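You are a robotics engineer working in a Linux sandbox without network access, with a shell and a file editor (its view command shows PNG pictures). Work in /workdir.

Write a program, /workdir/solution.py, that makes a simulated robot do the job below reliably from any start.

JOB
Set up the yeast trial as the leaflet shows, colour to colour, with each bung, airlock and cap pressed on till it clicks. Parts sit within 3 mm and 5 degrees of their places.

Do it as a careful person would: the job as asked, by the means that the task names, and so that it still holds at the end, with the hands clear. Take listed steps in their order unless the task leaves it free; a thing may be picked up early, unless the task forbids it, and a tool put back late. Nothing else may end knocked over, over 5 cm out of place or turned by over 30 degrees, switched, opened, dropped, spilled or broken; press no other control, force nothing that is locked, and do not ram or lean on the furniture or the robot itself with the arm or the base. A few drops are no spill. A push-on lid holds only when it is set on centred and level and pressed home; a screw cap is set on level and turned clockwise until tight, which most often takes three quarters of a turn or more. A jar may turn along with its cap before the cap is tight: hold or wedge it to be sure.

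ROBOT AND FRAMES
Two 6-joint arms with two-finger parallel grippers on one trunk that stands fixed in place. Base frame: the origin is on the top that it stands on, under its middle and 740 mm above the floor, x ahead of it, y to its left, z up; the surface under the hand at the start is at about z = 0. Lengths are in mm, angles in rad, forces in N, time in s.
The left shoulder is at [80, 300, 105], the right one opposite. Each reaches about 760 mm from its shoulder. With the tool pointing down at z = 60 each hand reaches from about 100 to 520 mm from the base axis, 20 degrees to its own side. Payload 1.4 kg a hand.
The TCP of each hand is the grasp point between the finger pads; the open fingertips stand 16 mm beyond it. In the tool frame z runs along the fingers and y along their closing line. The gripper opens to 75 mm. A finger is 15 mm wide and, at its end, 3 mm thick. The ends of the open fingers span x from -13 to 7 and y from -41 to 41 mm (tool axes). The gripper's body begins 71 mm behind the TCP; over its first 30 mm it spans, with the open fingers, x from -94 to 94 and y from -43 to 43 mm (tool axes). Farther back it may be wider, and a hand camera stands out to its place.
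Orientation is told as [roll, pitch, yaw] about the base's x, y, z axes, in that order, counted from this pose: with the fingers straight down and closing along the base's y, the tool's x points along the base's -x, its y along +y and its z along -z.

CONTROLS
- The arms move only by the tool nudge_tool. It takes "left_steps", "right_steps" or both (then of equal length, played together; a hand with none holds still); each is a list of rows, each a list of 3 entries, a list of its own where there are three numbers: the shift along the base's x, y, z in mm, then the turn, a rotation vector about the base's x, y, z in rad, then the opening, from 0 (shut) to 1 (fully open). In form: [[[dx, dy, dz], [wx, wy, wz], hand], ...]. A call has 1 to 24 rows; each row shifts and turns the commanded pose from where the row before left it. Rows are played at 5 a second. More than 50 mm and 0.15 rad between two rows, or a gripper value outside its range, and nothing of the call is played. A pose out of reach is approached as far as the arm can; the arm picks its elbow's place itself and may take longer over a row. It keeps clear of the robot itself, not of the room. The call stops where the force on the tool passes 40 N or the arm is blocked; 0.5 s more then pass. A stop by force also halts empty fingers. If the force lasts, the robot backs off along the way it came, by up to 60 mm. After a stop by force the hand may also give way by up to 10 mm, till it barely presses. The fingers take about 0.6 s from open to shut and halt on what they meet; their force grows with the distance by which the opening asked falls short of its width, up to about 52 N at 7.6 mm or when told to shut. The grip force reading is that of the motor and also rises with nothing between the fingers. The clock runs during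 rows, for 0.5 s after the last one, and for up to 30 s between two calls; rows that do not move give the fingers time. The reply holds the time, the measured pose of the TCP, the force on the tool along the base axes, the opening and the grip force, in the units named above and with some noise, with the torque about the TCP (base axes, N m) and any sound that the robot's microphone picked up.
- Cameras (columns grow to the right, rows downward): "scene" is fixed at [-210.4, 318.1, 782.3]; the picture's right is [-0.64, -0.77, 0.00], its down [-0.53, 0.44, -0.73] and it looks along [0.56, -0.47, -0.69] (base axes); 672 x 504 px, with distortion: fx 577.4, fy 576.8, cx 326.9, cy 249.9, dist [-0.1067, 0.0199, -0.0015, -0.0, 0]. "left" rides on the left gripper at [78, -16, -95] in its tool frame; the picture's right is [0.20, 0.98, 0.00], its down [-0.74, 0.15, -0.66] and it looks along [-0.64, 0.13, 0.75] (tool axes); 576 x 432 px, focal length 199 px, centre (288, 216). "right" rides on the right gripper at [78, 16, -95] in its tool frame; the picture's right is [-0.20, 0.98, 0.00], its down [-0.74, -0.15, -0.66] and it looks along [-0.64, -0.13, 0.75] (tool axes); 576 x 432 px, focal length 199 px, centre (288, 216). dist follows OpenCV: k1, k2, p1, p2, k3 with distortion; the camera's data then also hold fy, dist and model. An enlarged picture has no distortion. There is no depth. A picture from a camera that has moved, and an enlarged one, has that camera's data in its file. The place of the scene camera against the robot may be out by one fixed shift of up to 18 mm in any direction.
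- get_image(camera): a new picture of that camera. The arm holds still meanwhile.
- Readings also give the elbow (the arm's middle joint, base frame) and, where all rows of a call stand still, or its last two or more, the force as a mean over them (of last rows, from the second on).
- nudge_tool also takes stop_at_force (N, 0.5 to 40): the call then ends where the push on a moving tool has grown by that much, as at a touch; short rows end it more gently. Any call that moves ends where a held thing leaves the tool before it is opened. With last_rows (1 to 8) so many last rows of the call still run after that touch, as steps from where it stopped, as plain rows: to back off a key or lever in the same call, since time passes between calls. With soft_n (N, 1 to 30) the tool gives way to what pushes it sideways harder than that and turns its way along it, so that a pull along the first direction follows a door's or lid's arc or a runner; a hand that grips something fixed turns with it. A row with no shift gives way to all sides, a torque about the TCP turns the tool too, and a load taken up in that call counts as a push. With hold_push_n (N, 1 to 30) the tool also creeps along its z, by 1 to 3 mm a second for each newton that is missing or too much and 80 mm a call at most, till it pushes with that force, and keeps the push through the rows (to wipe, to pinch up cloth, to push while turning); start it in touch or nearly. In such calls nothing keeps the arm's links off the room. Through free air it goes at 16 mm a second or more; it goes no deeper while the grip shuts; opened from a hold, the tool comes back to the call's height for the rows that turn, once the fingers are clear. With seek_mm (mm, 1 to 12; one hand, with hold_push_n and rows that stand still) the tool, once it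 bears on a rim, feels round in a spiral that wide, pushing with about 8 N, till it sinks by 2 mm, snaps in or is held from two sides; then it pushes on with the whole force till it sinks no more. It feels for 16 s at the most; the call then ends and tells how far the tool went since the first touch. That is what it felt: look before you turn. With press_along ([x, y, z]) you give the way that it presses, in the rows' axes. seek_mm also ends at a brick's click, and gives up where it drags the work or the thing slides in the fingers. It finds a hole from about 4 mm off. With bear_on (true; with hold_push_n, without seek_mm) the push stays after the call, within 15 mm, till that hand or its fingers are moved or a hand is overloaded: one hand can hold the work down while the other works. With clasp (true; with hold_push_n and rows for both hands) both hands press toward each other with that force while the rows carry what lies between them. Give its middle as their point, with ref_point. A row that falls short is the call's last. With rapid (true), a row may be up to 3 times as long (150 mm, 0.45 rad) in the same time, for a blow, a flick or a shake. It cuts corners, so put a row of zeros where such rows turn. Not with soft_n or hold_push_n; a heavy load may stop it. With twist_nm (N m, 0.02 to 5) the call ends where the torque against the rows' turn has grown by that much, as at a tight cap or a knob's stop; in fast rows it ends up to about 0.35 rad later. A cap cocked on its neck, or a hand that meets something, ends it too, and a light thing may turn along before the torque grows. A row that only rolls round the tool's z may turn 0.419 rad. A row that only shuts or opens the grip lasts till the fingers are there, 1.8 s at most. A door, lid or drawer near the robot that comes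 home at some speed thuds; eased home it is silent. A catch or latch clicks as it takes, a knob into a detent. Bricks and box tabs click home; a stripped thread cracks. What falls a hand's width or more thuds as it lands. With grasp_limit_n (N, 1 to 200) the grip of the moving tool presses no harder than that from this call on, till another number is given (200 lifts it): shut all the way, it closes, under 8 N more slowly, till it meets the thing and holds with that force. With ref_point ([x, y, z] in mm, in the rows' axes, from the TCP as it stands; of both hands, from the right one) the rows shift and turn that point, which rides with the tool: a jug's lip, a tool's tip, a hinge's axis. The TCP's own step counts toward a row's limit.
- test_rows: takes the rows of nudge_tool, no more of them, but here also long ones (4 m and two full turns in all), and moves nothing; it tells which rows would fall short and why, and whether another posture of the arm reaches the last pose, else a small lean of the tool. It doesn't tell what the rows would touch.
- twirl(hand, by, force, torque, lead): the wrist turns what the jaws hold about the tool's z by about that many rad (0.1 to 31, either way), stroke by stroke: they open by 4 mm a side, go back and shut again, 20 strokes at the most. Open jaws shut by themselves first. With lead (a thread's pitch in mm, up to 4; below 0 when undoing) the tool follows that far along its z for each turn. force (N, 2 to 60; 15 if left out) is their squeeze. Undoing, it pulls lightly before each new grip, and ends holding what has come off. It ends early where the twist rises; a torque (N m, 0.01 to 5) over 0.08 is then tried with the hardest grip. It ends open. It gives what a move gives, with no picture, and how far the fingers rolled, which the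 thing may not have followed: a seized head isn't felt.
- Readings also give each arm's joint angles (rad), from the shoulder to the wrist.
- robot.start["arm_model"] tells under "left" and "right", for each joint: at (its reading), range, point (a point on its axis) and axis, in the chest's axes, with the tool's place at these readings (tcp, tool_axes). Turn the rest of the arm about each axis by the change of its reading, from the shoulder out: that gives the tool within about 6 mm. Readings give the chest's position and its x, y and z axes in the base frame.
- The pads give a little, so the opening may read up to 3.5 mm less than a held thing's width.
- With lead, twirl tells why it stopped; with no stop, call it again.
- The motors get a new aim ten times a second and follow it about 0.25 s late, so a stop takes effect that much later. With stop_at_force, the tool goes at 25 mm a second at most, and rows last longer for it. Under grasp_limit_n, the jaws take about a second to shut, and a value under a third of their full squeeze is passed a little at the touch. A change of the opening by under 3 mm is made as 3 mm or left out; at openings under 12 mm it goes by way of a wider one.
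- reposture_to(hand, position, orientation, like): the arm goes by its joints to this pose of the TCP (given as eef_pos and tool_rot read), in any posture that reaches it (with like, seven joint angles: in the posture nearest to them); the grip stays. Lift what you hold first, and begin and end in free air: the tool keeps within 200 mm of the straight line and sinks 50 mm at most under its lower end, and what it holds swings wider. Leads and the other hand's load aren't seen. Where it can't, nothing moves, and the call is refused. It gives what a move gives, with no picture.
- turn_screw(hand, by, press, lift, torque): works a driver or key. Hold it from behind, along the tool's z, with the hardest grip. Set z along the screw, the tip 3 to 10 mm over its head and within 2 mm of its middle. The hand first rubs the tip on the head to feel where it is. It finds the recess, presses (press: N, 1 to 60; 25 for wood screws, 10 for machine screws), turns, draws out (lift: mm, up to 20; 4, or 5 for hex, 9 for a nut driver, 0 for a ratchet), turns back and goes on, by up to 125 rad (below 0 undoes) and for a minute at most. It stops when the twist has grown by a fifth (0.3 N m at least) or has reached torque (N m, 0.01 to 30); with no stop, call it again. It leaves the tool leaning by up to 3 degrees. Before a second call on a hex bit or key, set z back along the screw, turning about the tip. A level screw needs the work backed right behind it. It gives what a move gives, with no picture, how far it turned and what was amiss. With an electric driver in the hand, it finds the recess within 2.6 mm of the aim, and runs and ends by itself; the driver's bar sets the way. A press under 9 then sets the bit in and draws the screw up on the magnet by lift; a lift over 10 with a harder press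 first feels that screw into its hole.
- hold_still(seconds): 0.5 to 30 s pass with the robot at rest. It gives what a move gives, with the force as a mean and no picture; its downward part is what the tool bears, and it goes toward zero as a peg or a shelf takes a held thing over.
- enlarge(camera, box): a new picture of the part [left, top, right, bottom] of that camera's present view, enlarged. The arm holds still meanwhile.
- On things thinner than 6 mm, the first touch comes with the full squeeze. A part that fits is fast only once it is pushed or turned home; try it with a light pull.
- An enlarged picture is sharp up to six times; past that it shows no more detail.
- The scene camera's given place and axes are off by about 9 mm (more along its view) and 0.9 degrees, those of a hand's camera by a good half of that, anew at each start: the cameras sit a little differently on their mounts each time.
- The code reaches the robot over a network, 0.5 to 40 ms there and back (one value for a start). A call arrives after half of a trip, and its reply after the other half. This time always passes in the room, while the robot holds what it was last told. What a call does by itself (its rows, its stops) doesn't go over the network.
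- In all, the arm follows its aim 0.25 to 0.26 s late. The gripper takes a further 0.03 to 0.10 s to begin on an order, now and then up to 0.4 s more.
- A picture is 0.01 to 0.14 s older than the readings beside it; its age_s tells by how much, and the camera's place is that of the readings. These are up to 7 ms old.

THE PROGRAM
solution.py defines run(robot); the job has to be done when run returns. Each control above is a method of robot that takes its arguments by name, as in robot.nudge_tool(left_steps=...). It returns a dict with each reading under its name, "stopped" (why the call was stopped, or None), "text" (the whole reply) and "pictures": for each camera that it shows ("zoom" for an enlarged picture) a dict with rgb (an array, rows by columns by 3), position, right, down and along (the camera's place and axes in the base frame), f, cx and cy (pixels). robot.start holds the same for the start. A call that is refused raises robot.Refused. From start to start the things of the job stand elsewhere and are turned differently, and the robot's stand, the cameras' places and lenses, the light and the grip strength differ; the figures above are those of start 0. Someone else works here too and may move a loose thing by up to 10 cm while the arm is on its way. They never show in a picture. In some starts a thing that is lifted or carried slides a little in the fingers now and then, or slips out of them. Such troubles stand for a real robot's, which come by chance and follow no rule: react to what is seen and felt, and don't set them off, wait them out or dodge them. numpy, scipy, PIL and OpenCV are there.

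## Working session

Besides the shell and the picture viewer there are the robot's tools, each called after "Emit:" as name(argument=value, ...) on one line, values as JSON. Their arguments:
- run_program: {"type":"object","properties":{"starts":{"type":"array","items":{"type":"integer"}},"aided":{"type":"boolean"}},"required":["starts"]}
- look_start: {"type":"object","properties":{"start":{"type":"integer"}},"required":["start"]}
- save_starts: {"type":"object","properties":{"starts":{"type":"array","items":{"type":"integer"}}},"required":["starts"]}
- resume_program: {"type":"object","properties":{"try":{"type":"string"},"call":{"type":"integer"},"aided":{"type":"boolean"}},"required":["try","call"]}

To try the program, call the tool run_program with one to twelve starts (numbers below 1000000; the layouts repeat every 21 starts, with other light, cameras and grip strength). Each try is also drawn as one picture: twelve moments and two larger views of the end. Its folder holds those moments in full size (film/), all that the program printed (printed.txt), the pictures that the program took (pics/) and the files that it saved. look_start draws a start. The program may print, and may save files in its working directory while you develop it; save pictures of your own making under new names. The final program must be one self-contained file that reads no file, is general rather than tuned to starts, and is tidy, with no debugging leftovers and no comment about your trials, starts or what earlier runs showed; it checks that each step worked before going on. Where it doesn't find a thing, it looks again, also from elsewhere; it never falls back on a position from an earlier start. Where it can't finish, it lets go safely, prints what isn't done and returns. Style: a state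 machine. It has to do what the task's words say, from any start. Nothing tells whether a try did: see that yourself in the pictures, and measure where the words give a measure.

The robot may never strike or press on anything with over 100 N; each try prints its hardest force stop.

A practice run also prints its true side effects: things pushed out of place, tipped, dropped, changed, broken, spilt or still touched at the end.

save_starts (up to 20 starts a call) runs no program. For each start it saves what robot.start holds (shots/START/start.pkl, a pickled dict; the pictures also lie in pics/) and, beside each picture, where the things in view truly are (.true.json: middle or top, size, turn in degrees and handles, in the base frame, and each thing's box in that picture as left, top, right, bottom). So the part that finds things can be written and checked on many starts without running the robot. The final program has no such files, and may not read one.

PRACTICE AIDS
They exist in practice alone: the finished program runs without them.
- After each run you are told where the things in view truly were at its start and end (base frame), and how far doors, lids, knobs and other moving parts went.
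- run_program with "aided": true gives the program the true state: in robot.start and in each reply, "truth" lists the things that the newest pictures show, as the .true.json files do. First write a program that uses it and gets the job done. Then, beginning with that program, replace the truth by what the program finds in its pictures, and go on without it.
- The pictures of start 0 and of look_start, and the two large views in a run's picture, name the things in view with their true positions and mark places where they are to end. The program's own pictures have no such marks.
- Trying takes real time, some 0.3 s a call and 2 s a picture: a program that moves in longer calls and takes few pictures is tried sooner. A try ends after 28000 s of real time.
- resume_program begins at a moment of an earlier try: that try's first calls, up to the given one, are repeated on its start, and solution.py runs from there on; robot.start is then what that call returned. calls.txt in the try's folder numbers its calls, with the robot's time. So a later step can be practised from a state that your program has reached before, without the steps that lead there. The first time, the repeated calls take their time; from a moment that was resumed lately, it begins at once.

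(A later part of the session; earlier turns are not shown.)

```bash
cd /workdir && cat m/a_head.py m/b_arm.py m/c_things.py
```

```text
"""Set up the yeast trial: bottles into the rack, then bungs, airlocks and dust caps.

The hand cameras survey the table and calibrate both arms. A state machine then takes the
parts one at a time: it plans a grasp, looks, grips, looks again, sets the part on its seat,
presses it home and checks the result.
"""
import itertools
import re
from collections import Counter
from contextlib import suppress
from copy import copy
from dataclasses import dataclass, replace
from enum import Enum, auto

import cv2
import numpy as np
from scipy import sparse
from scipy.ndimage import gaussian_filter1d, grey_opening, maximum_filter1d
from scipy.sparse.csgraph import connected_components
from scipy.spatial.distance import cdist
from scipy.spatial.transform import Rotation

DEG = np.pi / 180
UP = np.array([0.0, 0.0, 1.0])


class Trouble(Exception):
    """A step did not go as it should."""


class Barred(Trouble):
    """A move was not made, because the robot would not have played it to its end."""


# ---------------------------------------------------------------- rigid motions

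def shift(*xyz):
    pose = np.eye(4)
    pose[:3, 3] = np.ravel(xyz)
    return pose


def turn(axis, angle):
    """Turns about axis 0, 1 or 2, for one angle or an array of them."""
    angle = np.asarray(angle, float)
    pose = np.tile(np.eye(4), angle.shape + (1, 1))
    i, j = (axis + 1) % 3, (axis + 2) % 3
    pose[..., i, i] = pose[..., j, j] = np.cos(angle)
    pose[..., j, i], pose[..., i, j] = np.sin(angle), -np.sin(angle)
    return pose


def motion(step):
    """The pose of a shift step[:3] and a rotation vector step[3:]."""
    pose = shift(step[:3])
    pose[:3, :3] = Rotation.from_rotvec(step[3:]).as_matrix()
    return pose


def moved(pose, step):
    """The pose shifted, and turned about its own origin, along the base's axes."""
    result = motion(step)
    result[:3, :3] = result[:3, :3] @ pose[:3, :3]
    result[:3, 3] += pose[:3, 3]
    return result


def difference(start, end):
    """The step that moved() needs to get from start to end."""
    rotation = end[..., :3, :3] @ np.swapaxes(start[..., :3, :3], -1, -2)
    return np.concatenate([end[..., :3, 3] - start[..., :3, 3],
                           Rotation.from_matrix(rotation).as_rotvec()], -1)


def apply(pose, points):
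    return points @ np.swapaxes(pose[..., :3, :3], -1, -2) + pose[..., None, :3, 3]


def inverse(pose):
    return np.linalg.inv(pose)


def length(vectors):
    return np.linalg.norm(vectors, axis=-1)


def unit(vectors):
    return vectors / np.maximum(length(vectors), 1e-9)[..., None]


def upended(axis):
    """A rotation that takes z to the given direction."""
    return turn(2, np.arctan2(axis[1], axis[0])) @ turn(1, np.arccos(np.clip(axis[2], -1, 1)))


def lean(pose):
    """The angle between a pose's z and the vertical."""
    return np.arccos(np.clip(pose[..., 2, 2], -1, 1))


def respun(pose, like):
    """The pose turned about its own z, till it is as near as it can be to another."""
    m = pose[:3, :3].T @ like[:3, :3]
    return pose @ turn(2, np.arctan2(m[1, 0] - m[0, 1], m[0, 0] + m[1, 1]))


# ---------------------------------------------------------------- solids

def solid(pose, half, radius=0.0, padding=0.0):
    """A box with rounded upright edges, as one row of numbers; a drum is such a box too."""
    return np.r_[pose[:3, 3], pose[:3, :3].ravel(), half, radius, padding]


def gaps(centres, radii, solids):
    """For each set of balls, the narrowest gap to the solids; wide gaps are only bounded."""
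    solids = np.array(solids)
    points, radii = centres.reshape(-1, 3), np.broadcast_to(radii, centres.shape[:-1]).ravel()
    sizes = length(solids[:, 12:15] + solids[:, 15:16] * (0.71, 0.71, 0)) + solids[:, 16]
    table = cdist(points, solids[:, :3]) - sizes - radii[:, None]
    i, k = np.nonzero(table < 30)
    near = solids[k]
    local = np.einsum('ni,nij->nj', points[i] - near[:, :3], near[:, 3:12].reshape(-1, 3, 3))
    x, y, z = (np.abs(local) - near[:, 12:15]).T
    across = (np.hypot(np.maximum(x, 0), np.maximum(y, 0)) + np.minimum(np.maximum(x, y), 0)
              - near[:, 15])
    table[i, k] = (np.hypot(np.maximum(across, 0), np.maximum(z, 0))
                   + np.minimum(np.maximum(across, z), 0) - near[:, 16] - radii[i])
    return table.reshape(len(centres), -1).min(1)


def rod(start, end, radius, padding):
    start, end = np.array(start, float), np.array(end, float)
    return solid(shift((start + end) / 2) @ upended(unit(end - start)),
                 (0, 0, length(end - start) / 2), radius, padding)

# ---------------------------------------------------------------- the arms

LOWER = np.array([-2.58, -1.536, -1.25, -1.536, -1.536, -2.059])
UPPER = np.array([2.58, 2.059, 1.4835, 1.536, 1.536, 2.059])
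JOINT_AXES = (2, 1, 1, 1, 2, 0)
JOINT_PLACES = [shift(p) for p in
                ((0, 0, 0), (20, 0, 0), (0, 0, 264), (245, 0, 60), (74, 0, 0), (0, 0, 0))]
FLANGE = shift(166.25, 0, -44) @ turn(1, np.pi / 2)
FINGERS_DOWN = turn(1, np.pi)
MASSES = ((1, 1.5, (0, 0, 132)), (2, 1.0, (122, 0, 30)), (3, 0.45, (74, 0, 0)),
          (4, 0.4, (20, 0, 0)), (5, 0.78, (74, 0, -12)))
JOINT_STIFFNESS = np.array([400, 350, 500, 13.5, 13.5, 13.5])  # N m / rad
DRAG = np.array([0.14, 0.22, 0.2, 0.65, 0.6, 0.6]) * DEG  # how far each joint trails its command
BACKLASH = DRAG * (1, 0, 0, 0, 0, 0)  # the part of this that the readings do not show
STRAIGHT = -55 * DEG  # from here on the elbow is so straight that a pose hardly tells its angle
ELBOW_FLEX = np.array([0, -0.49, 1, -0.51, 0, 0])  # the motion that a pose then does not show
OPEN = 75.0

# How a real arm differs from its readings: usual value and spread of each parameter.
OFFSETS, STAND, MOUNT, SOFTNESS, PLAY = (slice(0, 6), slice(6, 12), slice(12, 18),
                                         slice(18, 24), 24)
FLAW_USUAL = np.r_[np.array([0, 0, -0.6, 1.3, 0, 0]) * DEG, 5, 1.5, -4, -0.15 * DEG, -1.2 * DEG, 0,
                   np.zeros(6), np.array([0, 0.045, 0.11, 0.15, 0.7, 0.7]) * DEG, 0.25 * DEG]
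FLAW_SPREAD = np.r_[np.array([0.7, 0.8, 0.8, 2.5, 2, 3]) * DEG, 7, 4, 2, 0.3 * DEG, 0.5 * DEG, 1e-5,
                    6, 6, 6, np.full(3, 0.5 * DEG),
                    np.array([1e-3, 0.02, 0.05, 0.15, 0.3, 0.3]) * DEG, 0.1 * DEG]


def chain(angles):
    """The frames of the six links and of the tool, in the frame of the arm's foot."""
    frames, frame = [], np.eye(4)
    for joint, (axis, place) in enumerate(zip(JOINT_AXES, JOINT_PLACES)):
        frame = frame @ place @ turn(axis, angles[..., joint])
        frames.append(frame)
    return np.stack(frames + [frame @ FLANGE], -3)


def unchain(tool):
    """The joint angles for tool poses in the frame of the arm's foot; NaN out of reach."""
    wrist = tool @ inverse(FLANGE)
    x, y, z = (wrist[..., k, 3] for k in range(3))
    swing = np.arctan2(y, x)
    m = turn(2, -swing) @ wrist
    pitch = np.arctan2(-m[..., 2, 0], m[..., 0, 0])
    out, up = np.hypot(x, y) - 20 - 74 * np.cos(pitch), z + 74 * np.sin(pitch)
    upper, fore, span = 264.0, np.hypot(245, 60), np.hypot(out, up)
    with np.errstate(invalid='ignore'):
        rise = np.arctan2(up, out) + np.arccos((upper**2 + span**2 - fore**2) / (2 * upper * span))
    shoulder = np.pi / 2 - rise
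    elbow = (np.arctan2(60, 245) - shoulder
             - np.arctan2(up - upper * np.sin(rise), out - upper * np.cos(rise)))
    return np.stack([swing, shoulder, elbow, pitch - shoulder - elbow,
                     np.arcsin(np.clip(m[..., 1, 0], -1, 1)),
                     np.arctan2(-m[..., 1, 2], m[..., 1, 1])], -1)


def joint_torques(frames, point, force):
    """The torques (N m) that a force at a point puts on the six joints."""
    axes = np.stack([frames[..., j, :3, axis] for j, axis in enumerate(JOINT_AXES)], -2)
    levers = point[..., None, :] - frames[..., :6, :3, 3]
    return (axes * np.cross(levers, force)).sum(-1) / 1000


def load_torques(angles, push, gravity=9.81):
    """The torques of the arm's weight, and of what the tool meets as it pushes down."""
    frames, total = chain(angles), 0.0
    weights = [(link, -gravity * mass, centre) for link, mass, centre in MASSES if gravity]
    for link, force, centre in weights + [(6, push, (0, 0, 0))]:
        point = (frames[..., link, :, :] @ np.r_[centre, 1])[..., :3]
        total = total + joint_torques(frames, point, force * UP) * (np.arange(6) <= link)
    return total


def yielding(angles, push):
    """How far the motors give way as the tool pushes down with this force."""
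    return load_torques(angles, push, 0) / JOINT_STIFFNESS


def leeway(angles):
    """How far the nearest joint is from its stop; the wrist bends less far on a stretched arm."""
    room = np.minimum(angles - LOWER, UPPER - angles)
    room[..., 3] -= 0.45 * np.maximum(-0.7 - angles[..., 2], 0)
    return np.nan_to_num(room.min(-1), nan=-1.0)


def row_of_balls(start, end, radius, count):
    return [(*p, radius) for p in np.linspace(start, end, count)]


def finger_balls():
    """Balls (x, y, z, r) that fill one finger whose pad lies in the plane y = 0."""
    balls = []
    for z in (14.5, 9, 3, -4, -12, -21, -31, -42, -55):
        back = np.interp(z, (-50, -43, -30, -7, 16), (-95, -68, -48, -25, -5))
        r = np.interp(z, (-52, -30, -10, 16), (24, 14, 7, 3)) / 2
        count = int((7 - back) / (6 + r)) + 2
        balls += row_of_balls((back + r, r, z), (7 - r, r, z), r, count)
    balls += row_of_balls((3, 8, -22), (3, 25, -56), 5, 4)
    return np.array(balls + row_of_balls((3, 4, -22), (3, 4, -56), 4, 4))


FINGER = finger_balls()
PALM = np.array([ball for y in (-33, -11, 11, 33)
                 for ball in row_of_balls((-86, y, -75), (-4, y, -75), 13, 5)]
                + row_of_balls((-44, 0, -100), (-44, 0, -180), 31, 4) + [(-83, 0, -96, 18)])
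LINKS = {1: np.array(row_of_balls((0, 0, 115), (0, 0, 215), 42, 3)),
         2: np.array(row_of_balls((0, 0, 5), (55, 0, 55), 54, 2)
                     + row_of_balls((100, 0, 60), (210, 0, 60), 33, 4)
                     + row_of_balls((55, 0, 13), (245, 0, 60), 42, 6)
                     + row_of_balls((245, -17, 60), (245, 17, 60), 38, 2)),
         3: np.array([(10, 0, 45, 34), (45, 0, 65, 34), (74, 0, 55, 35), (74, 0, 85, 35)])}
WRIST = len(LINKS[1]) + len(LINKS[2])  # the number of the wrist's first ball
# The solids that the robot keeps its hand out of, round the arm's foot and round its upper arm.
FOOT = [solid(shift(0, 0, -105), (4, 74, 59), 34, 4), solid(shift(-3, 0, -5), (0, 0, 0), 0, 70)]
UPPER_ARM = [rod((-5, 0, 0), (-5, 0, 264), 0, 53)]


class Arm:
    """One arm: its calibrated model and what is known of its present state."""

    def __init__(self, name, start):
        self.name, self.side = name, 1 if name == 'left' else -1
        self.foot = shift(60, 300 * self.side, 105)
        self.rest = np.array([1.1 * self.side, -0.3, -0.25, 1.0, 0.0, 0.0])
        self.flaws = FLAW_USUAL.copy()
        self.level = np.eye(4)
        self.white = np.ones(3)
        self.held = self.grasp = None
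        self.barred = []            # postures that it has not been able to take
        self.push = 0.0             # the force with which it is told to push down
        self.heading = np.zeros(6)  # from -1 to 1: which way the command strains at each joint
        self.update(start)
        self.aim, self.opening = self.reading, OPEN
        self.mount = inverse(self.reading) @ camera_pose(start['pictures'][name])

    def update(self, reply):
        roll, pitch, yaw = reply[self.name + '_tool_rot']
        self.reading = (shift(reply[self.name + '_eef_pos']) @ turn(2, yaw) @ turn(1, pitch)
                        @ turn(0, roll) @ FINGERS_DOWN)
        self.angles = self.motor_angles(self.reading) - BACKLASH * self.heading
        self.width = reply[self.name + '_grip_width']
        self.force = np.array(reply.get(self.name + '_mean force', reply[self.name + '_ft_force']))
        if self.held:
            self.held.pose = self.tool() @ inverse(self.grasp)

    def motor_angles(self, reading):
        return unchain(inverse(self.foot) @ reading)

    def motor_pose(self, angles):
        return self.foot @ chain(angles)[..., 6, :, :]

    def stand(self, flaws):
        return self.level @ self.foot @ motion(flaws[STAND])

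    def sag(self, angles, flaws):
        torques = load_torques(angles, self.push)
        sag = flaws[OFFSETS] + flaws[SOFTNESS] * torques
        sag[..., 1] += flaws[PLAY] * np.tanh(torques[..., 1] / 0.4)
        return sag

    def frames(self, angles, flaws=None):
        """The true frames of the links and the tool at these motor angles."""
        flaws = self.flaws if flaws is None else flaws
        return self.stand(flaws) @ chain(angles + self.sag(angles, flaws))

    def tool(self, angles=None):
        return self.frames(self.angles if angles is None else angles)[..., 6, :, :]

    def camera(self, angles, flaws=None):
        flaws = self.flaws if flaws is None else flaws
        return self.frames(angles, flaws)[..., 6, :, :] @ self.mount @ motion(flaws[MOUNT])

    def solve(self, tool):
        """The motor angles that bring the tool to these true poses."""
        true = unchain(inverse(self.stand(self.flaws)) @ tool)
        return true - self.sag(true - self.sag(true, self.flaws), self.flaws)

    def lag(self):
        """How far the joints trail their commands."""
        lag = np.nan_to_num(self.motor_angles(self.aim) - self.angles)
        return lag - lag[2] * ELBOW_FLEX * (self.angles[2] < STRAIGHT)

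    def command(self, reading):
        change = np.nan_to_num(self.motor_angles(reading) - self.motor_angles(self.aim))
        self.aim, self.heading = reading, np.clip(self.heading + change / DRAG, -1, 1)

    def rows(self, steps):
        return {self.name + '_steps': [[step[:3].tolist(), step[3:].tolist(), self.opening / OPEN]
                                       for step in steps]}

    def hand_balls(self, opening):
        fingers = [(FINGER + (0, opening / 2, 0, 0)) * (1, side, 1, 1) for side in (1, -1)]
        camera = row_of_balls((0, 0, -120), (64, -14 * self.side, -118), 14, 4)
        return np.vstack([*fingers, PALM, camera, (84, -16 * self.side, -110, 22)])

    def balls(self, angles, opening):
        """Centres and radii of balls that fill the arm, from the shoulder to the hand."""
        frames = self.frames(angles)
        groups = {**LINKS, 6: self.hand_balls(opening)}
        centres = [apply(frames[..., link, :, :], group[:, :3]) for link, group in groups.items()]
        return np.concatenate(centres, -2), np.vstack(list(groups.values()))[:, 3]

    def own_gap(self, angles, centres, radii):
        """For each posture, the narrowest gap from these balls to the arm's foot and upper arm.

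        This is the gap as the robot reckons it, from its motors alone.
        """
        frames = chain(angles)
        centres = apply(frames[:, 6] @ inverse(self.tool(angles)), centres)
        return np.minimum(gaps(centres, radii, FOOT),
                          gaps(apply(inverse(frames[:, 1]), centres), radii, UPPER_ARM))


def camera_pose(picture):
    pose = shift(picture['position'])
    axes = np.array([picture[key] for key in ('right', 'down', 'along')]).T
    pose[:3, :3] = Rotation.from_matrix(axes).as_matrix()
    return pose


# ---------------------------------------------------------------- the things

COLOURS = ('red', 'yellow', 'blue')
KINDS = ('bottle', 'bung', 'airlock', 'cap')


def rings(*profile):
    """Points on circles (radius, height) about z."""
    around = np.linspace(0, 2 * np.pi, 48, endpoint=False)
    return np.vstack([np.c_[r * np.cos(around), r * np.sin(around), np.full(48, z)]
                      for r, z in profile])


def block(long, wide, high):
    return np.array(list(itertools.product((-0.5, 0.5), (-0.5, 0.5), (0, 1)))) * (long, wide, high)


@dataclass
class Shape:
    """A kind of thing, in its own frame: z is up when it is in its place, from its lowest point."""
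    solids: list            # (bottom, top, half length, half width, radius)
    coloured: list          # convex pieces that show its colour
    middle: float           # the height of the middle of these
    profile: tuple = ()     # lines of (radius, height) along which a round part shows edges
    within: tuple = ()      # more such lines, which show through its clear wall
    beneath: tuple = ()     # more such lines, which show from below
    shown: tuple = ()       # the least shares of these edges, and of its colour, that show it
    width: float = 0.0      # between the pads
    grips: tuple = ()       # (height on the axis, x and z of that point in the tool's frame)
    far_grips: tuple = ()   # (a width, and grips of that width) for a part that is hard to reach
    squeeze: float = 0.0    # the force to hold it with
    soft: bool = False      # whether the fingers sink into it
    plain: bool = False     # whether it is opaque and all of one colour
    sinks: float = 0.0      # how far it goes into or over its seat
    catch: float = 0.0      # how far short of that it may rest before it is pressed
    force: float = 0.0      # the hardest push with which it is pressed
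    clench: float = 0.0     # the force to hold it with meanwhile
    twist: float = 0.0      # how far it is twisted in its seat if it does not snap

    @property
    def height(self):
        return max(solid[1] for solid in self.solids)


def drums(*stack):
    return [(bottom, top, 0, 0, radius) for bottom, top, radius in stack]


SHAPES = {
    'bottle': Shape(
        drums((0, 96, 28), (96, 102, 25.5), (102, 107, 21), (107, 128, 17.4)),
        [rings((28.2, 42), (28.2, 78.4))], 60,
        ([(28.2, 42), (28.2, 78.2)], [(17.4, 107), (17.4, 128), (14, 128)]),
        ([(27.9, 82.1)], [(13.3, 107)], [(13.3, 127.1)]),
        shown=(0.4, 0), width=35, grips=((119, -1, 7),), far_grips=[(35, (119, -1, 11))],
        squeeze=50, sinks=32),
    'bung': Shape(
        drums((0, 14, 13), (14, 28, 19)),
        [rings((19, 14), (19, 28)), rings((11.5, 0), (13, 14))], 21,
        ([(11.2, 0)], [(19, 14), (19, 28), (6.7, 28), (4.8, 26.4)]),
        shown=(0.48, 0.6), width=38, grips=((22, 0, 10), (19, 0, 12)),
        far_grips=[(38, (21, 0, 12), (21, -3, 17))],
        squeeze=9, soft=True, plain=True, sinks=14, catch=6, force=30, clench=45, twist=70 * DEG),
    'airlock': Shape(
        drums((0, 23, 4.6), (23, 29, 12.5), (29, 88, 17)),
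        [rings((10, 23), (17, 29), (17, 88))], 56,
        ([(3.4, 0), (4.6, 2.7), (4.6, 23), (12, 23), (17, 29), (17, 88), (15.4, 88)],),
        ([(10.5, 35), (10.4, 71.6)],),
        shown=(0.3, 0.22), width=34, grips=((58, -1, 6), (76, -1, 8), (38, -1, 8)),
        far_grips=[(34, (52, -1, 12), (36, -1, 13), (82, -1, 13)), (9, (13, -1, 13), (7, -1, 13))],
        squeeze=40, sinks=24, catch=3, force=28, clench=45),
    'cap': Shape(
        drums((0, 16, 20.4)),
        [rings((20.4, 0), (20.4, 14.8), (19.2, 16))], 8,
        ([(20.4, 0), (20.4, 14.8), (19.2, 16)],), beneath=([(17.35, 1.25)], [(18.6, 0)]),
        shown=(0.56, 0.7), width=41, grips=((10, 1, 12), (6, 1, 12)),
        far_grips=[(41, (11, 1, 12), (11, -3, 16.5), (12, -7, 20))],
        squeeze=8, plain=True, sinks=11, catch=3, force=20, clench=17),
    'rack': Shape([(0, 40, 145, 45, 0), (0, 6, 170, 14, 0)], [block(290, 90, 40)], 20),
    'stand': Shape([(0, 28, 85, 25, 0)], [block(170, 50, 28)], 14),
    'leaflet': Shape([(-170, 0, 153, 225, 0)], [], 0),
}
LEAFLET_LEAN, LEAFLET_PRINT = 30 * DEG, 412.0  # and how wide its print is
WELLS, WELL_FLOOR = (-95.0, 0.0, 95.0), 8.0


@dataclass(eq=False)
class Thing:
    kind: str
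    colour: str
    pose: np.ndarray
    home: bool = False

    def __str__(self):
        return f'{self.colour} {self.kind}'

    @property
    def shape(self):
        return SHAPES[self.kind]

    @property
    def middle(self):
        return self.pose[:3, 3] + self.shape.middle * self.pose[:3, 2]

    def at(self, pose):
        return Thing(self.kind, self.colour, pose)

    def flipped(self):
        """The thing turned end for end, which leaves the outline of its colour much the same."""
        return self.at(self.pose @ shift(0, 0, 2 * self.shape.middle) @ turn(1, np.pi))

    def solids(self, padding=0.0):
        return [solid(self.pose @ shift(0, 0, (bottom + top) / 2),
                      (x, y, (top - bottom) / 2), radius, padding)
                for bottom, top, x, y, radius in self.shape.solids]

    def balls(self):
        """Balls (x, y, z, r) along the skin of a round part, in its own frame."""
        return np.vstack([np.c_[rings((radius - 3, z))[::4], np.full(12, 3.0)]
                          for bottom, top, _, _, radius in self.shape.solids
                          for z in np.linspace(bottom + 3, top - 3, int(top - bottom + 22) // 16)])

    def gap_to(self, solids):
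        balls = self.balls()
        return gaps(apply(self.pose, balls[:, :3])[None], balls[:, 3], solids)[0]


TRUNK = [rod((-5, 0, 0), (-5, 0, 110), 55, 8), rod((-10, 0, 90), (-170, 0, 550), 30, 15),
         rod((-125, 0, 560), (-125, 0, 800), 110, 15),
         *(rod((60, y, 0), (60, y, 130), 48, 4) for y in (300, -300)),
         *(solid(shift(60, y, 0), (42, 102, 10), 0, 6) for y in (300, -300))]
```

```bash
cd /workdir && cat m/g_plan.py m/h_robot.py
```

```text
# ---------------------------------------------------------------- free space

CEILING = 282.0  # nothing on the table is taller
STAND_OFF = 50.0  # the length of the straight way to and from a grasp
STEPS_OFF = np.linspace(0.2, 1, 5) * STAND_OFF
JOINT_LEVERS = np.array([500, 450, 350, 220, 170, 110.0])


def apart(postures, others):
    """About how far the hand moves between each of the postures and each of the others."""
    return cdist(postures * JOINT_LEVERS, others * JOINT_LEVERS)


class World:
    """What is known of the table, and the ways that are free for the arms."""

    def __init__(self, arms):
        self.arms = arms
        self.things, self.wells = {}, None
        self.doubt = CEILING  # below this height there may be things that are not known
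        self.daring = 0.0  # how much of the usual margin a grasp may do without
        self.setbacks = Counter()  # for each part, how often handling it has gone wrong
        self.random = np.random.default_rng(1)

    def other(self, arm):
        return self.arms[arm is self.arms[0]]

    def parts(self):
        return [thing for thing in self.things.values() if thing.kind in KINDS]

    def missing(self):
        """The kinds and colours of the parts whose place is not known."""
        return [(kind, colour) for kind in KINDS for colour in COLOURS
                if f'{colour} {kind}' not in self.things]

    def missing_height(self):
        return max((max(SHAPES[kind].height, 42) for kind, _ in self.missing()), default=0)

    def support(self, part):
        """The thing that a part goes into or onto."""
        below = KINDS.index(part.kind) - 1
        return self.things.get('cork rack' if below < 0 else f'{part.colour} {KINDS[below]}')

    def seat(self, part):
        """The pose that a part has when it is home."""
        support = self.support(part)
        if part.kind == 'bottle':
            return support.pose @ self.wells[part.colour]
        return support.pose @ shift(0, 0, support.shape.height - part.shape.sinks)

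    def at_seat(self, part):
        """Whether a part is in touch with its seat, be it askew."""
        return bool(self.support(part)) and (length(difference(self.seat(part), part.pose)[:3])
                                             < part.shape.sinks + 6)

    def gap(self, part):
        """How far a part that is on its seat is from home; infinite if it is not on its seat."""
        off = inverse(self.seat(part)) @ part.pose
        on_seat = length(off[:2, 3]) < 4.5 and lean(off) < 12 * DEG
        return off[2, 3] if on_seat and off[2, 3] < part.shape.catch + 5 else np.inf

    def foreseen(self, part):
        """The world as it may be when a part's turn comes: all others up to its kind are home."""
        later = copy(self)
        later.things = dict(self.things)
        for kind, colour in itertools.product(KINDS[:KINDS.index(part.kind) + 1], COLOURS):
            other = Thing(kind, colour, np.eye(4), home=True)
            if str(other) != str(part):
                other.pose, later.things[str(other)] = later.seat(other), other
        return later

    def obstacles(self, arm, leave_out=(), parked=False):
        other = self.other(arm)
        centres, radii = other.balls(other.rest if parked else other.angles, OPEN)
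        solids = TRUNK + [solid(shift(centre), (0, 0, radius), radius, 25)
                          for k, (centre, radius) in enumerate(zip(centres, radii))
                          if radius > 15 or k % 9 == 0]
        for thing in self.things.values():
            if thing not in leave_out and thing is not arm.held:
                solids += thing.solids(6 if thing.kind == 'leaflet' else 0)
        return solids

    def clearance(self, arm, angles, opening, solids, load=None):
        """The narrowest gap round the arm and its load (a part and its grasp), per posture."""
        result = np.full(len(angles), -99.0)
        valid = np.nonzero(leeway(angles) > -0.3)[0]
        for some in np.array_split(valid, len(valid) // 200 + 1) if len(valid) else ():
            centres, radii = arm.balls(angles[some], opening)
            if load:
                part, grasp = load
                balls = part.balls()
                poses = arm.tool(angles[some]) @ inverse(grasp)
                centres = np.concatenate([centres, apply(poses, balls[:, :3])], 1)
                radii = np.r_[radii, balls[:, 3]]
            height = centres[..., 2] - radii
            height -= self.doubt * (length(centres[..., :2] - arm.foot[:2, 3]) + radii > 170)
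            height *= np.where(radii < 4, 3, 1)  # fingertips may come closer to the table
            result[some] = np.min([gaps(centres, radii, solids), height.min(1),
                                   arm.own_gap(angles[some], centres[:, WRIST:], radii[WRIST:]),
                                   centres[..., 0].min(1) + 160], 0)
            if arm.barred:
                away = apart(angles[some], np.array(arm.barred)).min(1)
                result[some] = np.minimum(result[some], away / 3 - 10)
            if load and part.kind == 'bottle':
                result[some[lean(poses) > max(20 * DEG, lean(part.pose) + 5 * DEG)]] = -99.0
        return result

    def way_out(self, arm, tool, opening, solids, load=None):
        """The best direction for a straight move away from a tool pose, and the room on it."""
        ways = unit(np.array([UP - 0.8 * tool[:3, 2], UP, 0.3 * UP - tool[:3, 2]]))
        if load and load[0].at(tool @ inverse(load[1])).gap_to(solids) < -3:
            ways, load = UP[None], None  # it sits in something
        tools = np.array([shift(way * step) @ tool for way in ways for step in STEPS_OFF])
        postures = arm.solve(tools)
        room = np.minimum(self.clearance(arm, postures, opening, solids, load) + self.daring,
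                          60 * leeway(postures) - 1).reshape(len(ways), -1).clip(-6, 6)
        best = (room.min(1) + room.mean(1) / 10).argmax()
        return ways[best], room[best]

    def waypoints(self, ends, count):
        """Random postures round the way between two; most keep the hand's attitude."""
        random = self.random
        blend = np.clip(random.uniform(-0.5, 1.5, (count, 2)), 0, 1)[:, [0, 1, 1, 1, 1, 1]]
        sizes = random.uniform(0.05, 0.7, (count, 3)) * (random.random((count, 3)) < (0.6, 1, 0.4))
        scatter = random.normal(size=(count, 6)) * sizes[:, [0, 1, 1, 2, 2, 2]]
        scatter[:, 3] -= scatter[:, 1:3].sum(1)
        postures = ends[0] + blend * (ends[1] - ends[0]) + scatter
        return postures[leeway(postures) > 0.05]

    def route(self, arm, goal, opening):
        """Postures that lead freely from the arm's present one to the goal, or None.

        Paths grow from both ends till they meet; the margin shrinks if they are slow to.
        """
        solids, load = self.obstacles(arm), arm.held and (arm.held, arm.grasp)
        ends = np.array([arm.angles, goal])
        room = self.clearance(arm, ends, opening, solids, load)

        def free(postures):
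            near_end = np.minimum(room, 0.6 * margin) - 1.5 + 0.004 * margin * apart(postures, ends)
            return (self.clearance(arm, postures, opening, solids, load)
                    > np.minimum(margin, near_end.min(1)))

        def passable(starts, stops):
            spans, clear = length((stops - starts) * JOINT_LEVERS), np.ones(len(stops), bool)
            for count in 2 ** np.arange(8):
                some = clear & (spans > 14 * count)
                shares = (np.arange(count)[:, None] + 0.5) / count
                postures = starts[some, None] + shares * (stops - starts)[some, None]
                clear[some] = free(postures.reshape(-1, 6)).reshape(-1, count).all(1)
            return clear

        def tips(tree):
            return np.array([path[-1] for path in tree])

        def cost(path):
            return (length(np.diff(path, axis=0) * JOINT_LEVERS) + 40).sum()

        trees = [[[end]] for end in ends]
        for margin, count in ((25, 0), (25, 60), (25, 200), (18, 300), (14, 500), (10, 800)):
            nodes = self.waypoints(ends, count)
            nodes = nodes[free(nodes)]
            for tree in trees:
                direct = passable(tips(tree)[[0] * len(nodes)], nodes)
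                parents = np.where(direct, 0, apart(nodes, tips(tree)).argmin(1))
                joined = direct.copy()
                joined[parents > 0] = passable(tips(tree)[parents[parents > 0]], nodes[parents > 0])
                tree += [tree[parents[k]] + [nodes[k]] for k in np.nonzero(joined)[0]]
            first, second = map(tips, trees)
            distances = apart(first, second)
            pairs = np.unique([(0, 0), *enumerate(distances.argmin(1)),
                               *zip(distances.argmin(0), itertools.count())], axis=0)
            pairs = pairs[passable(first[pairs[:, 0]], second[pairs[:, 1]])]
            if len(pairs):
                paths = [trees[0][i] + trees[1][k][::-1] for i, k in pairs]
                return min(paths, key=cost)[1:]
        return None

    def viewpoints(self, arm, targets, count, distance, facing):
        """Unlike postures that together give the best sight of the targets, in a handy order."""
        low, high = (-1.7, -0.7, -1.1, -1.3, -1.3, -1.9), (1.7, 1.5, 1.2, 1.4, 1.3, 1.9)
        angles = self.random.uniform(low, high, (8000, 6))
        tools = arm.tool(angles)
        angles = angles[(tools[:, 2, 3] > max(110, self.doubt)) & (tools[:, 2, 2] < 0.1)
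                        & (np.abs(tools[:, 1, 3]) < 640) & (leeway(angles) > 0.05)]
        room = self.clearance(arm, angles, OPEN, self.obstacles(arm))
        angles = angles[room > (14 if self.doubt == CEILING else 35)]
        lens, cameras = View(arm, WIDE), arm.camera(angles)
        seen = lens.shows(apply(lens.pose @ inverse(cameras), targets), 25)
        sight = cameras[:, None, :3, 3] - targets
        worth = (seen * np.minimum(1, distance / length(sight)) ** 2
                 * np.clip(1.5 * unit(sight) @ facing, 0, 1))
        need, novelty, chosen = np.ones(len(targets)), np.ones(len(angles)), []
        for _ in range(count):
            best = np.argmax(worth @ need * novelty)
            chosen.append(angles[best])
            need *= 1 - 0.75 * np.sqrt(worth[best])
            novelty *= 1 - 0.9 * np.exp(-(length((angles - angles[best])[:, 1:]) / 0.9) ** 2)
            novelty[best] = 0
        tour = [arm.angles]
        while chosen:
            tour.append(chosen.pop(apart(np.array(chosen), tour[-1][None]).argmin()))
        return tour[1:]


# ---------------------------------------------------------------- moving and looking

STROKE, STROKE_PACE = 16.0, 2.0  # the length of a fine move, and of each of its rows


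class Rig:
    """The robot's controls in terms of the calibrated arms."""

    def __init__(self, robot):
        self.robot = robot
        self.arms = [Arm(name, robot.start) for name in ('left', 'right')]
        self.world = World(self.arms)
        self.snaps = 0

    def call(self, control, **arguments):
        """Uses one of the robot's controls, and listens for parts that snap home."""
        try:
            reply = getattr(self.robot, control)(**arguments)
        except self.robot.Refused as refusal:
            raise Trouble(f'a call was refused: {refusal}') from refusal
        self.snaps += any('snap' in line or 'click' in line
                          for line in reply['text'].splitlines() if line.startswith('heard'))
        return reply

    def nudge(self, arm, steps, **options):
        """Plays one call's rows. Tells whether all of them were played."""
        reply = self.call('nudge_tool', **arm.rows(steps), **options)
        for each in self.arms:
            each.update(reply)
        self.reply = reply  # DEV
        trace(self, arm, reply)  # DEV
        if reply['stopped'] or re.search('measured one|out of reach', reply['text']):
            log('STOP', reply['stopped'], [k for k in reply if k not in self.robot.start and 'mean' not in k and 'allow' not in k])  # DEV
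            arm.aim, arm.heading = arm.reading, np.zeros(6)
            return False
        return True

    def ask(self, arm, aims):
        """Makes sure that the robot will take the arm through these poses."""
        verdict = self.call('test_rows', **arm.rows(difference(aims[:-1], aims[1:])))['text']
        if short := re.search(r'fall short: rows? ([\d, ]*\d)', verdict):
            log('BARRED', arm.name, len(aims), verdict[:230], arm.motor_angles(aims[int(short[1].split(',')[0])]) / DEG)  # DEV
            arm.barred += [arm.motor_angles(aims[int(row)]) for row in short[1].split(',')]
            raise Barred(f'the {arm.name} arm would fall short')

    def play(self, arm, readings, ask=True, **options):
        """Commands these poses in turn. Tells whether all of them were played."""
        aims = [arm.aim]
        for reading in readings:
            start, step = aims[-1], difference(aims[-1], reading)
            count = int(max(length(step[:3]) / 49, length(step[3:]) / 0.148)) + 1
            aims += [moved(start, step * (k + 1) / count) for k in range(count)]
        for first in range(0, len(aims) - 1, 24):
            some = np.array(aims[first:first + 25])
            if ask:
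                self.ask(arm, some)
            for aim in some[1:]:
                arm.command(aim)
            if not self.nudge(arm, difference(some[:-1], some[1:]), **options):
                return False
        return True

    def sweep(self, arm, postures, pace=1.0):
        """Goes through the postures, easing into and out of each."""
        path = [arm.angles]
        for goal in postures:
            start = path[-1]
            trail = arm.motor_pose(np.linspace(start, goal, 9))
            steps = difference(trail[:-1], trail[1:])
            size = 8 * max(length(steps[:, :3]).max() / 48, length(steps[:, 3:]).max() / 0.145)
            share = np.linspace(0, 1, int(1.3 * size / pace) + 3)[1:, None]
            share -= 0.3 * np.sin(2 * np.pi * share) / (2 * np.pi)
            path += [*(start + (goal - start) * share), goal]
        if not self.play(arm, arm.motor_pose(np.array(path[1:]))):
            raise Trouble(f'the {arm.name} arm was stopped on its way')

    def travel(self, arm, goal):
        for _ in range(4):
            postures = self.world.route(arm, goal, max(arm.opening, arm.width))
            if postures is None:
                break
            with suppress(Barred):
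                return self.sweep(arm, postures, 0.7 if arm.held else 1.0)
        raise Trouble(f'the {arm.name} arm finds no free way')

    def follow(self, arm, postures, lag=None, **options):
        """Goes through nearby postures. Tells whether nothing stopped the arm.

        The commands run ahead by lag, or else by as much as the joints are likely to trail.
        """
        if not leeway(postures).min() > -3 * DEG:
            raise Trouble(f'the {arm.name} arm cannot reach there')
        if lag is None:
            turning = np.abs(postures[-1] - arm.angles) > DRAG / 2
            heading = np.sign(np.diff([arm.angles, *postures], axis=0))
            lag = arm.lag() + turning * DRAG * (heading - arm.heading)
        aims = postures + lag - yielding(postures, arm.push)
        return self.play(arm, arm.motor_pose(np.clip(aims, LOWER, UPPER)), **options)

    def glide(self, arm, tool, step=10.0, **options):
        """Moves the tool straight to a true pose, by this many millimetres a row."""
        start = arm.tool()
        change = difference(start, tool)
        count = int(max(length(change[:3]) / step, length(change[3:]) / (0.008 * step))) + 1
        poses = np.array([moved(start, change * (k + 1) / count) for k in range(count)])
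        return self.follow(arm, arm.solve(poses), **options)

    def creep(self, arm, step):
        """Goes on from the end of a stroke, at its pace."""
        return self.glide(arm, shift(step) @ arm.tool(), STROKE_PACE, lag=arm.lag())

    def stroke(self, arm, goal, way=UP, gain=1.0):
        """Backs off along a way, and brings the tool or its load to a true pose at a steady pace.

        Friction ends all such strokes alike, so each makes good what the one before it missed.
        """
        grasp = arm.grasp if arm.held else np.eye(4)
        start = arm.tool() @ inverse(grasp)
        step = difference(start, goal)
        step[3:] *= length(step[3:]) > 1.2 * DEG
        back = np.r_[STROKE / 2, STROKE:-1:-STROKE_PACE]
        postures = arm.solve(np.array([shift(each * way) for each in back])
                             @ moved(start, gain * step) @ grasp)
        postures[:, 0] -= 4 * BACKLASH[0] * back / STROKE
        if not self.follow(arm, postures, arm.lag()):
            raise Trouble(f'the {arm.name} hand met something')

    def bear(self, arm, tool, push, lag):
        """Pushes down with this force from a true pose, or from where the tool is if that is lower.

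        No other call comes between two pushes, since only the reply to a move tells of sounds.
        """
        arm.push = push
        tool = shift(min(0, arm.tool()[2, 3] - tool[2, 3]) * UP) @ tool
        return self.follow(arm, arm.solve(tool[None]), lag, ask=False)

    def settle(self, arm, tool, way=UP, within=1.5):
        """Brings the empty hand to a true pose, unless something holds the arm up."""
        free = self.glide(arm, tool, 5)
        if not free or (arm.force[2] > 4.5 and difference(arm.tool(), tool)[2] < -5.5):
            arm.barred.append(arm.solve(tool))
            raise Trouble(f'the {arm.name} arm met something')
        first = difference(arm.tool(), tool); tries = 0  # DEV
        for gain in (1, 1, 0.5):
            if length(difference(arm.tool(), tool)[:3]) > within + 2 * (arm.angles[2] < STRAIGHT):
                self.stroke(arm, tool, way, gain)
                tries += 1  # DEV
        log('   settle', first[:3], first[3:] / DEG, tries, difference(arm.tool(), tool) / [1, 1, 1, DEG, DEG, DEG])  # DEV

    def set_fingers(self, arm, opening, **options):
        arm.opening = min(opening, OPEN)
        self.nudge(arm, np.zeros((1, 6)), **options)

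    def parked(self, arm):
        return np.abs(arm.angles - arm.rest).max() < 0.1

    def park(self, arm):
        if not self.parked(arm):
            self.travel(arm, arm.rest)

    def look(self, arm):
        picture = self.call('get_image', camera=arm.name)['pictures'][arm.name]
        return View(arm, picture, self.world.other(arm))

    def tour(self, arm, targets, count, distance, facing=UP):
        """Views of the targets from as many of this number of postures as the arm gets to."""
        views = []
        self.park(self.world.other(arm))
        for posture in self.world.viewpoints(arm, targets, count, distance, facing):
            with suppress(Trouble):
                self.travel(arm, posture)
                views.append(self.look(arm))
        return views

    def zoom(self, arm, points):
        """An enlarged view of the points, or None where they lie outside the picture."""
        lens = View(arm, WIDE)
        pixels = lens.project(points[lens.shows(points, past_hand=False)])[0]
        if len(pixels) < len(points) / 2:
            return None
        low, high = pixels.min(0), pixels.max(0)
        half = lens.size / 2 * np.clip(((high - low + 24) / lens.size).max() * 1.1, 1 / 6, 0.9)
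        middle = np.clip((low + high) / 2, half, lens.size - half)
        box = np.r_[middle - half, middle + half].round().astype(int).tolist()
        picture = self.call('enlarge', camera=arm.name, box=box)['pictures']['zoom']
        return View(arm, picture, self.world.other(arm))
```

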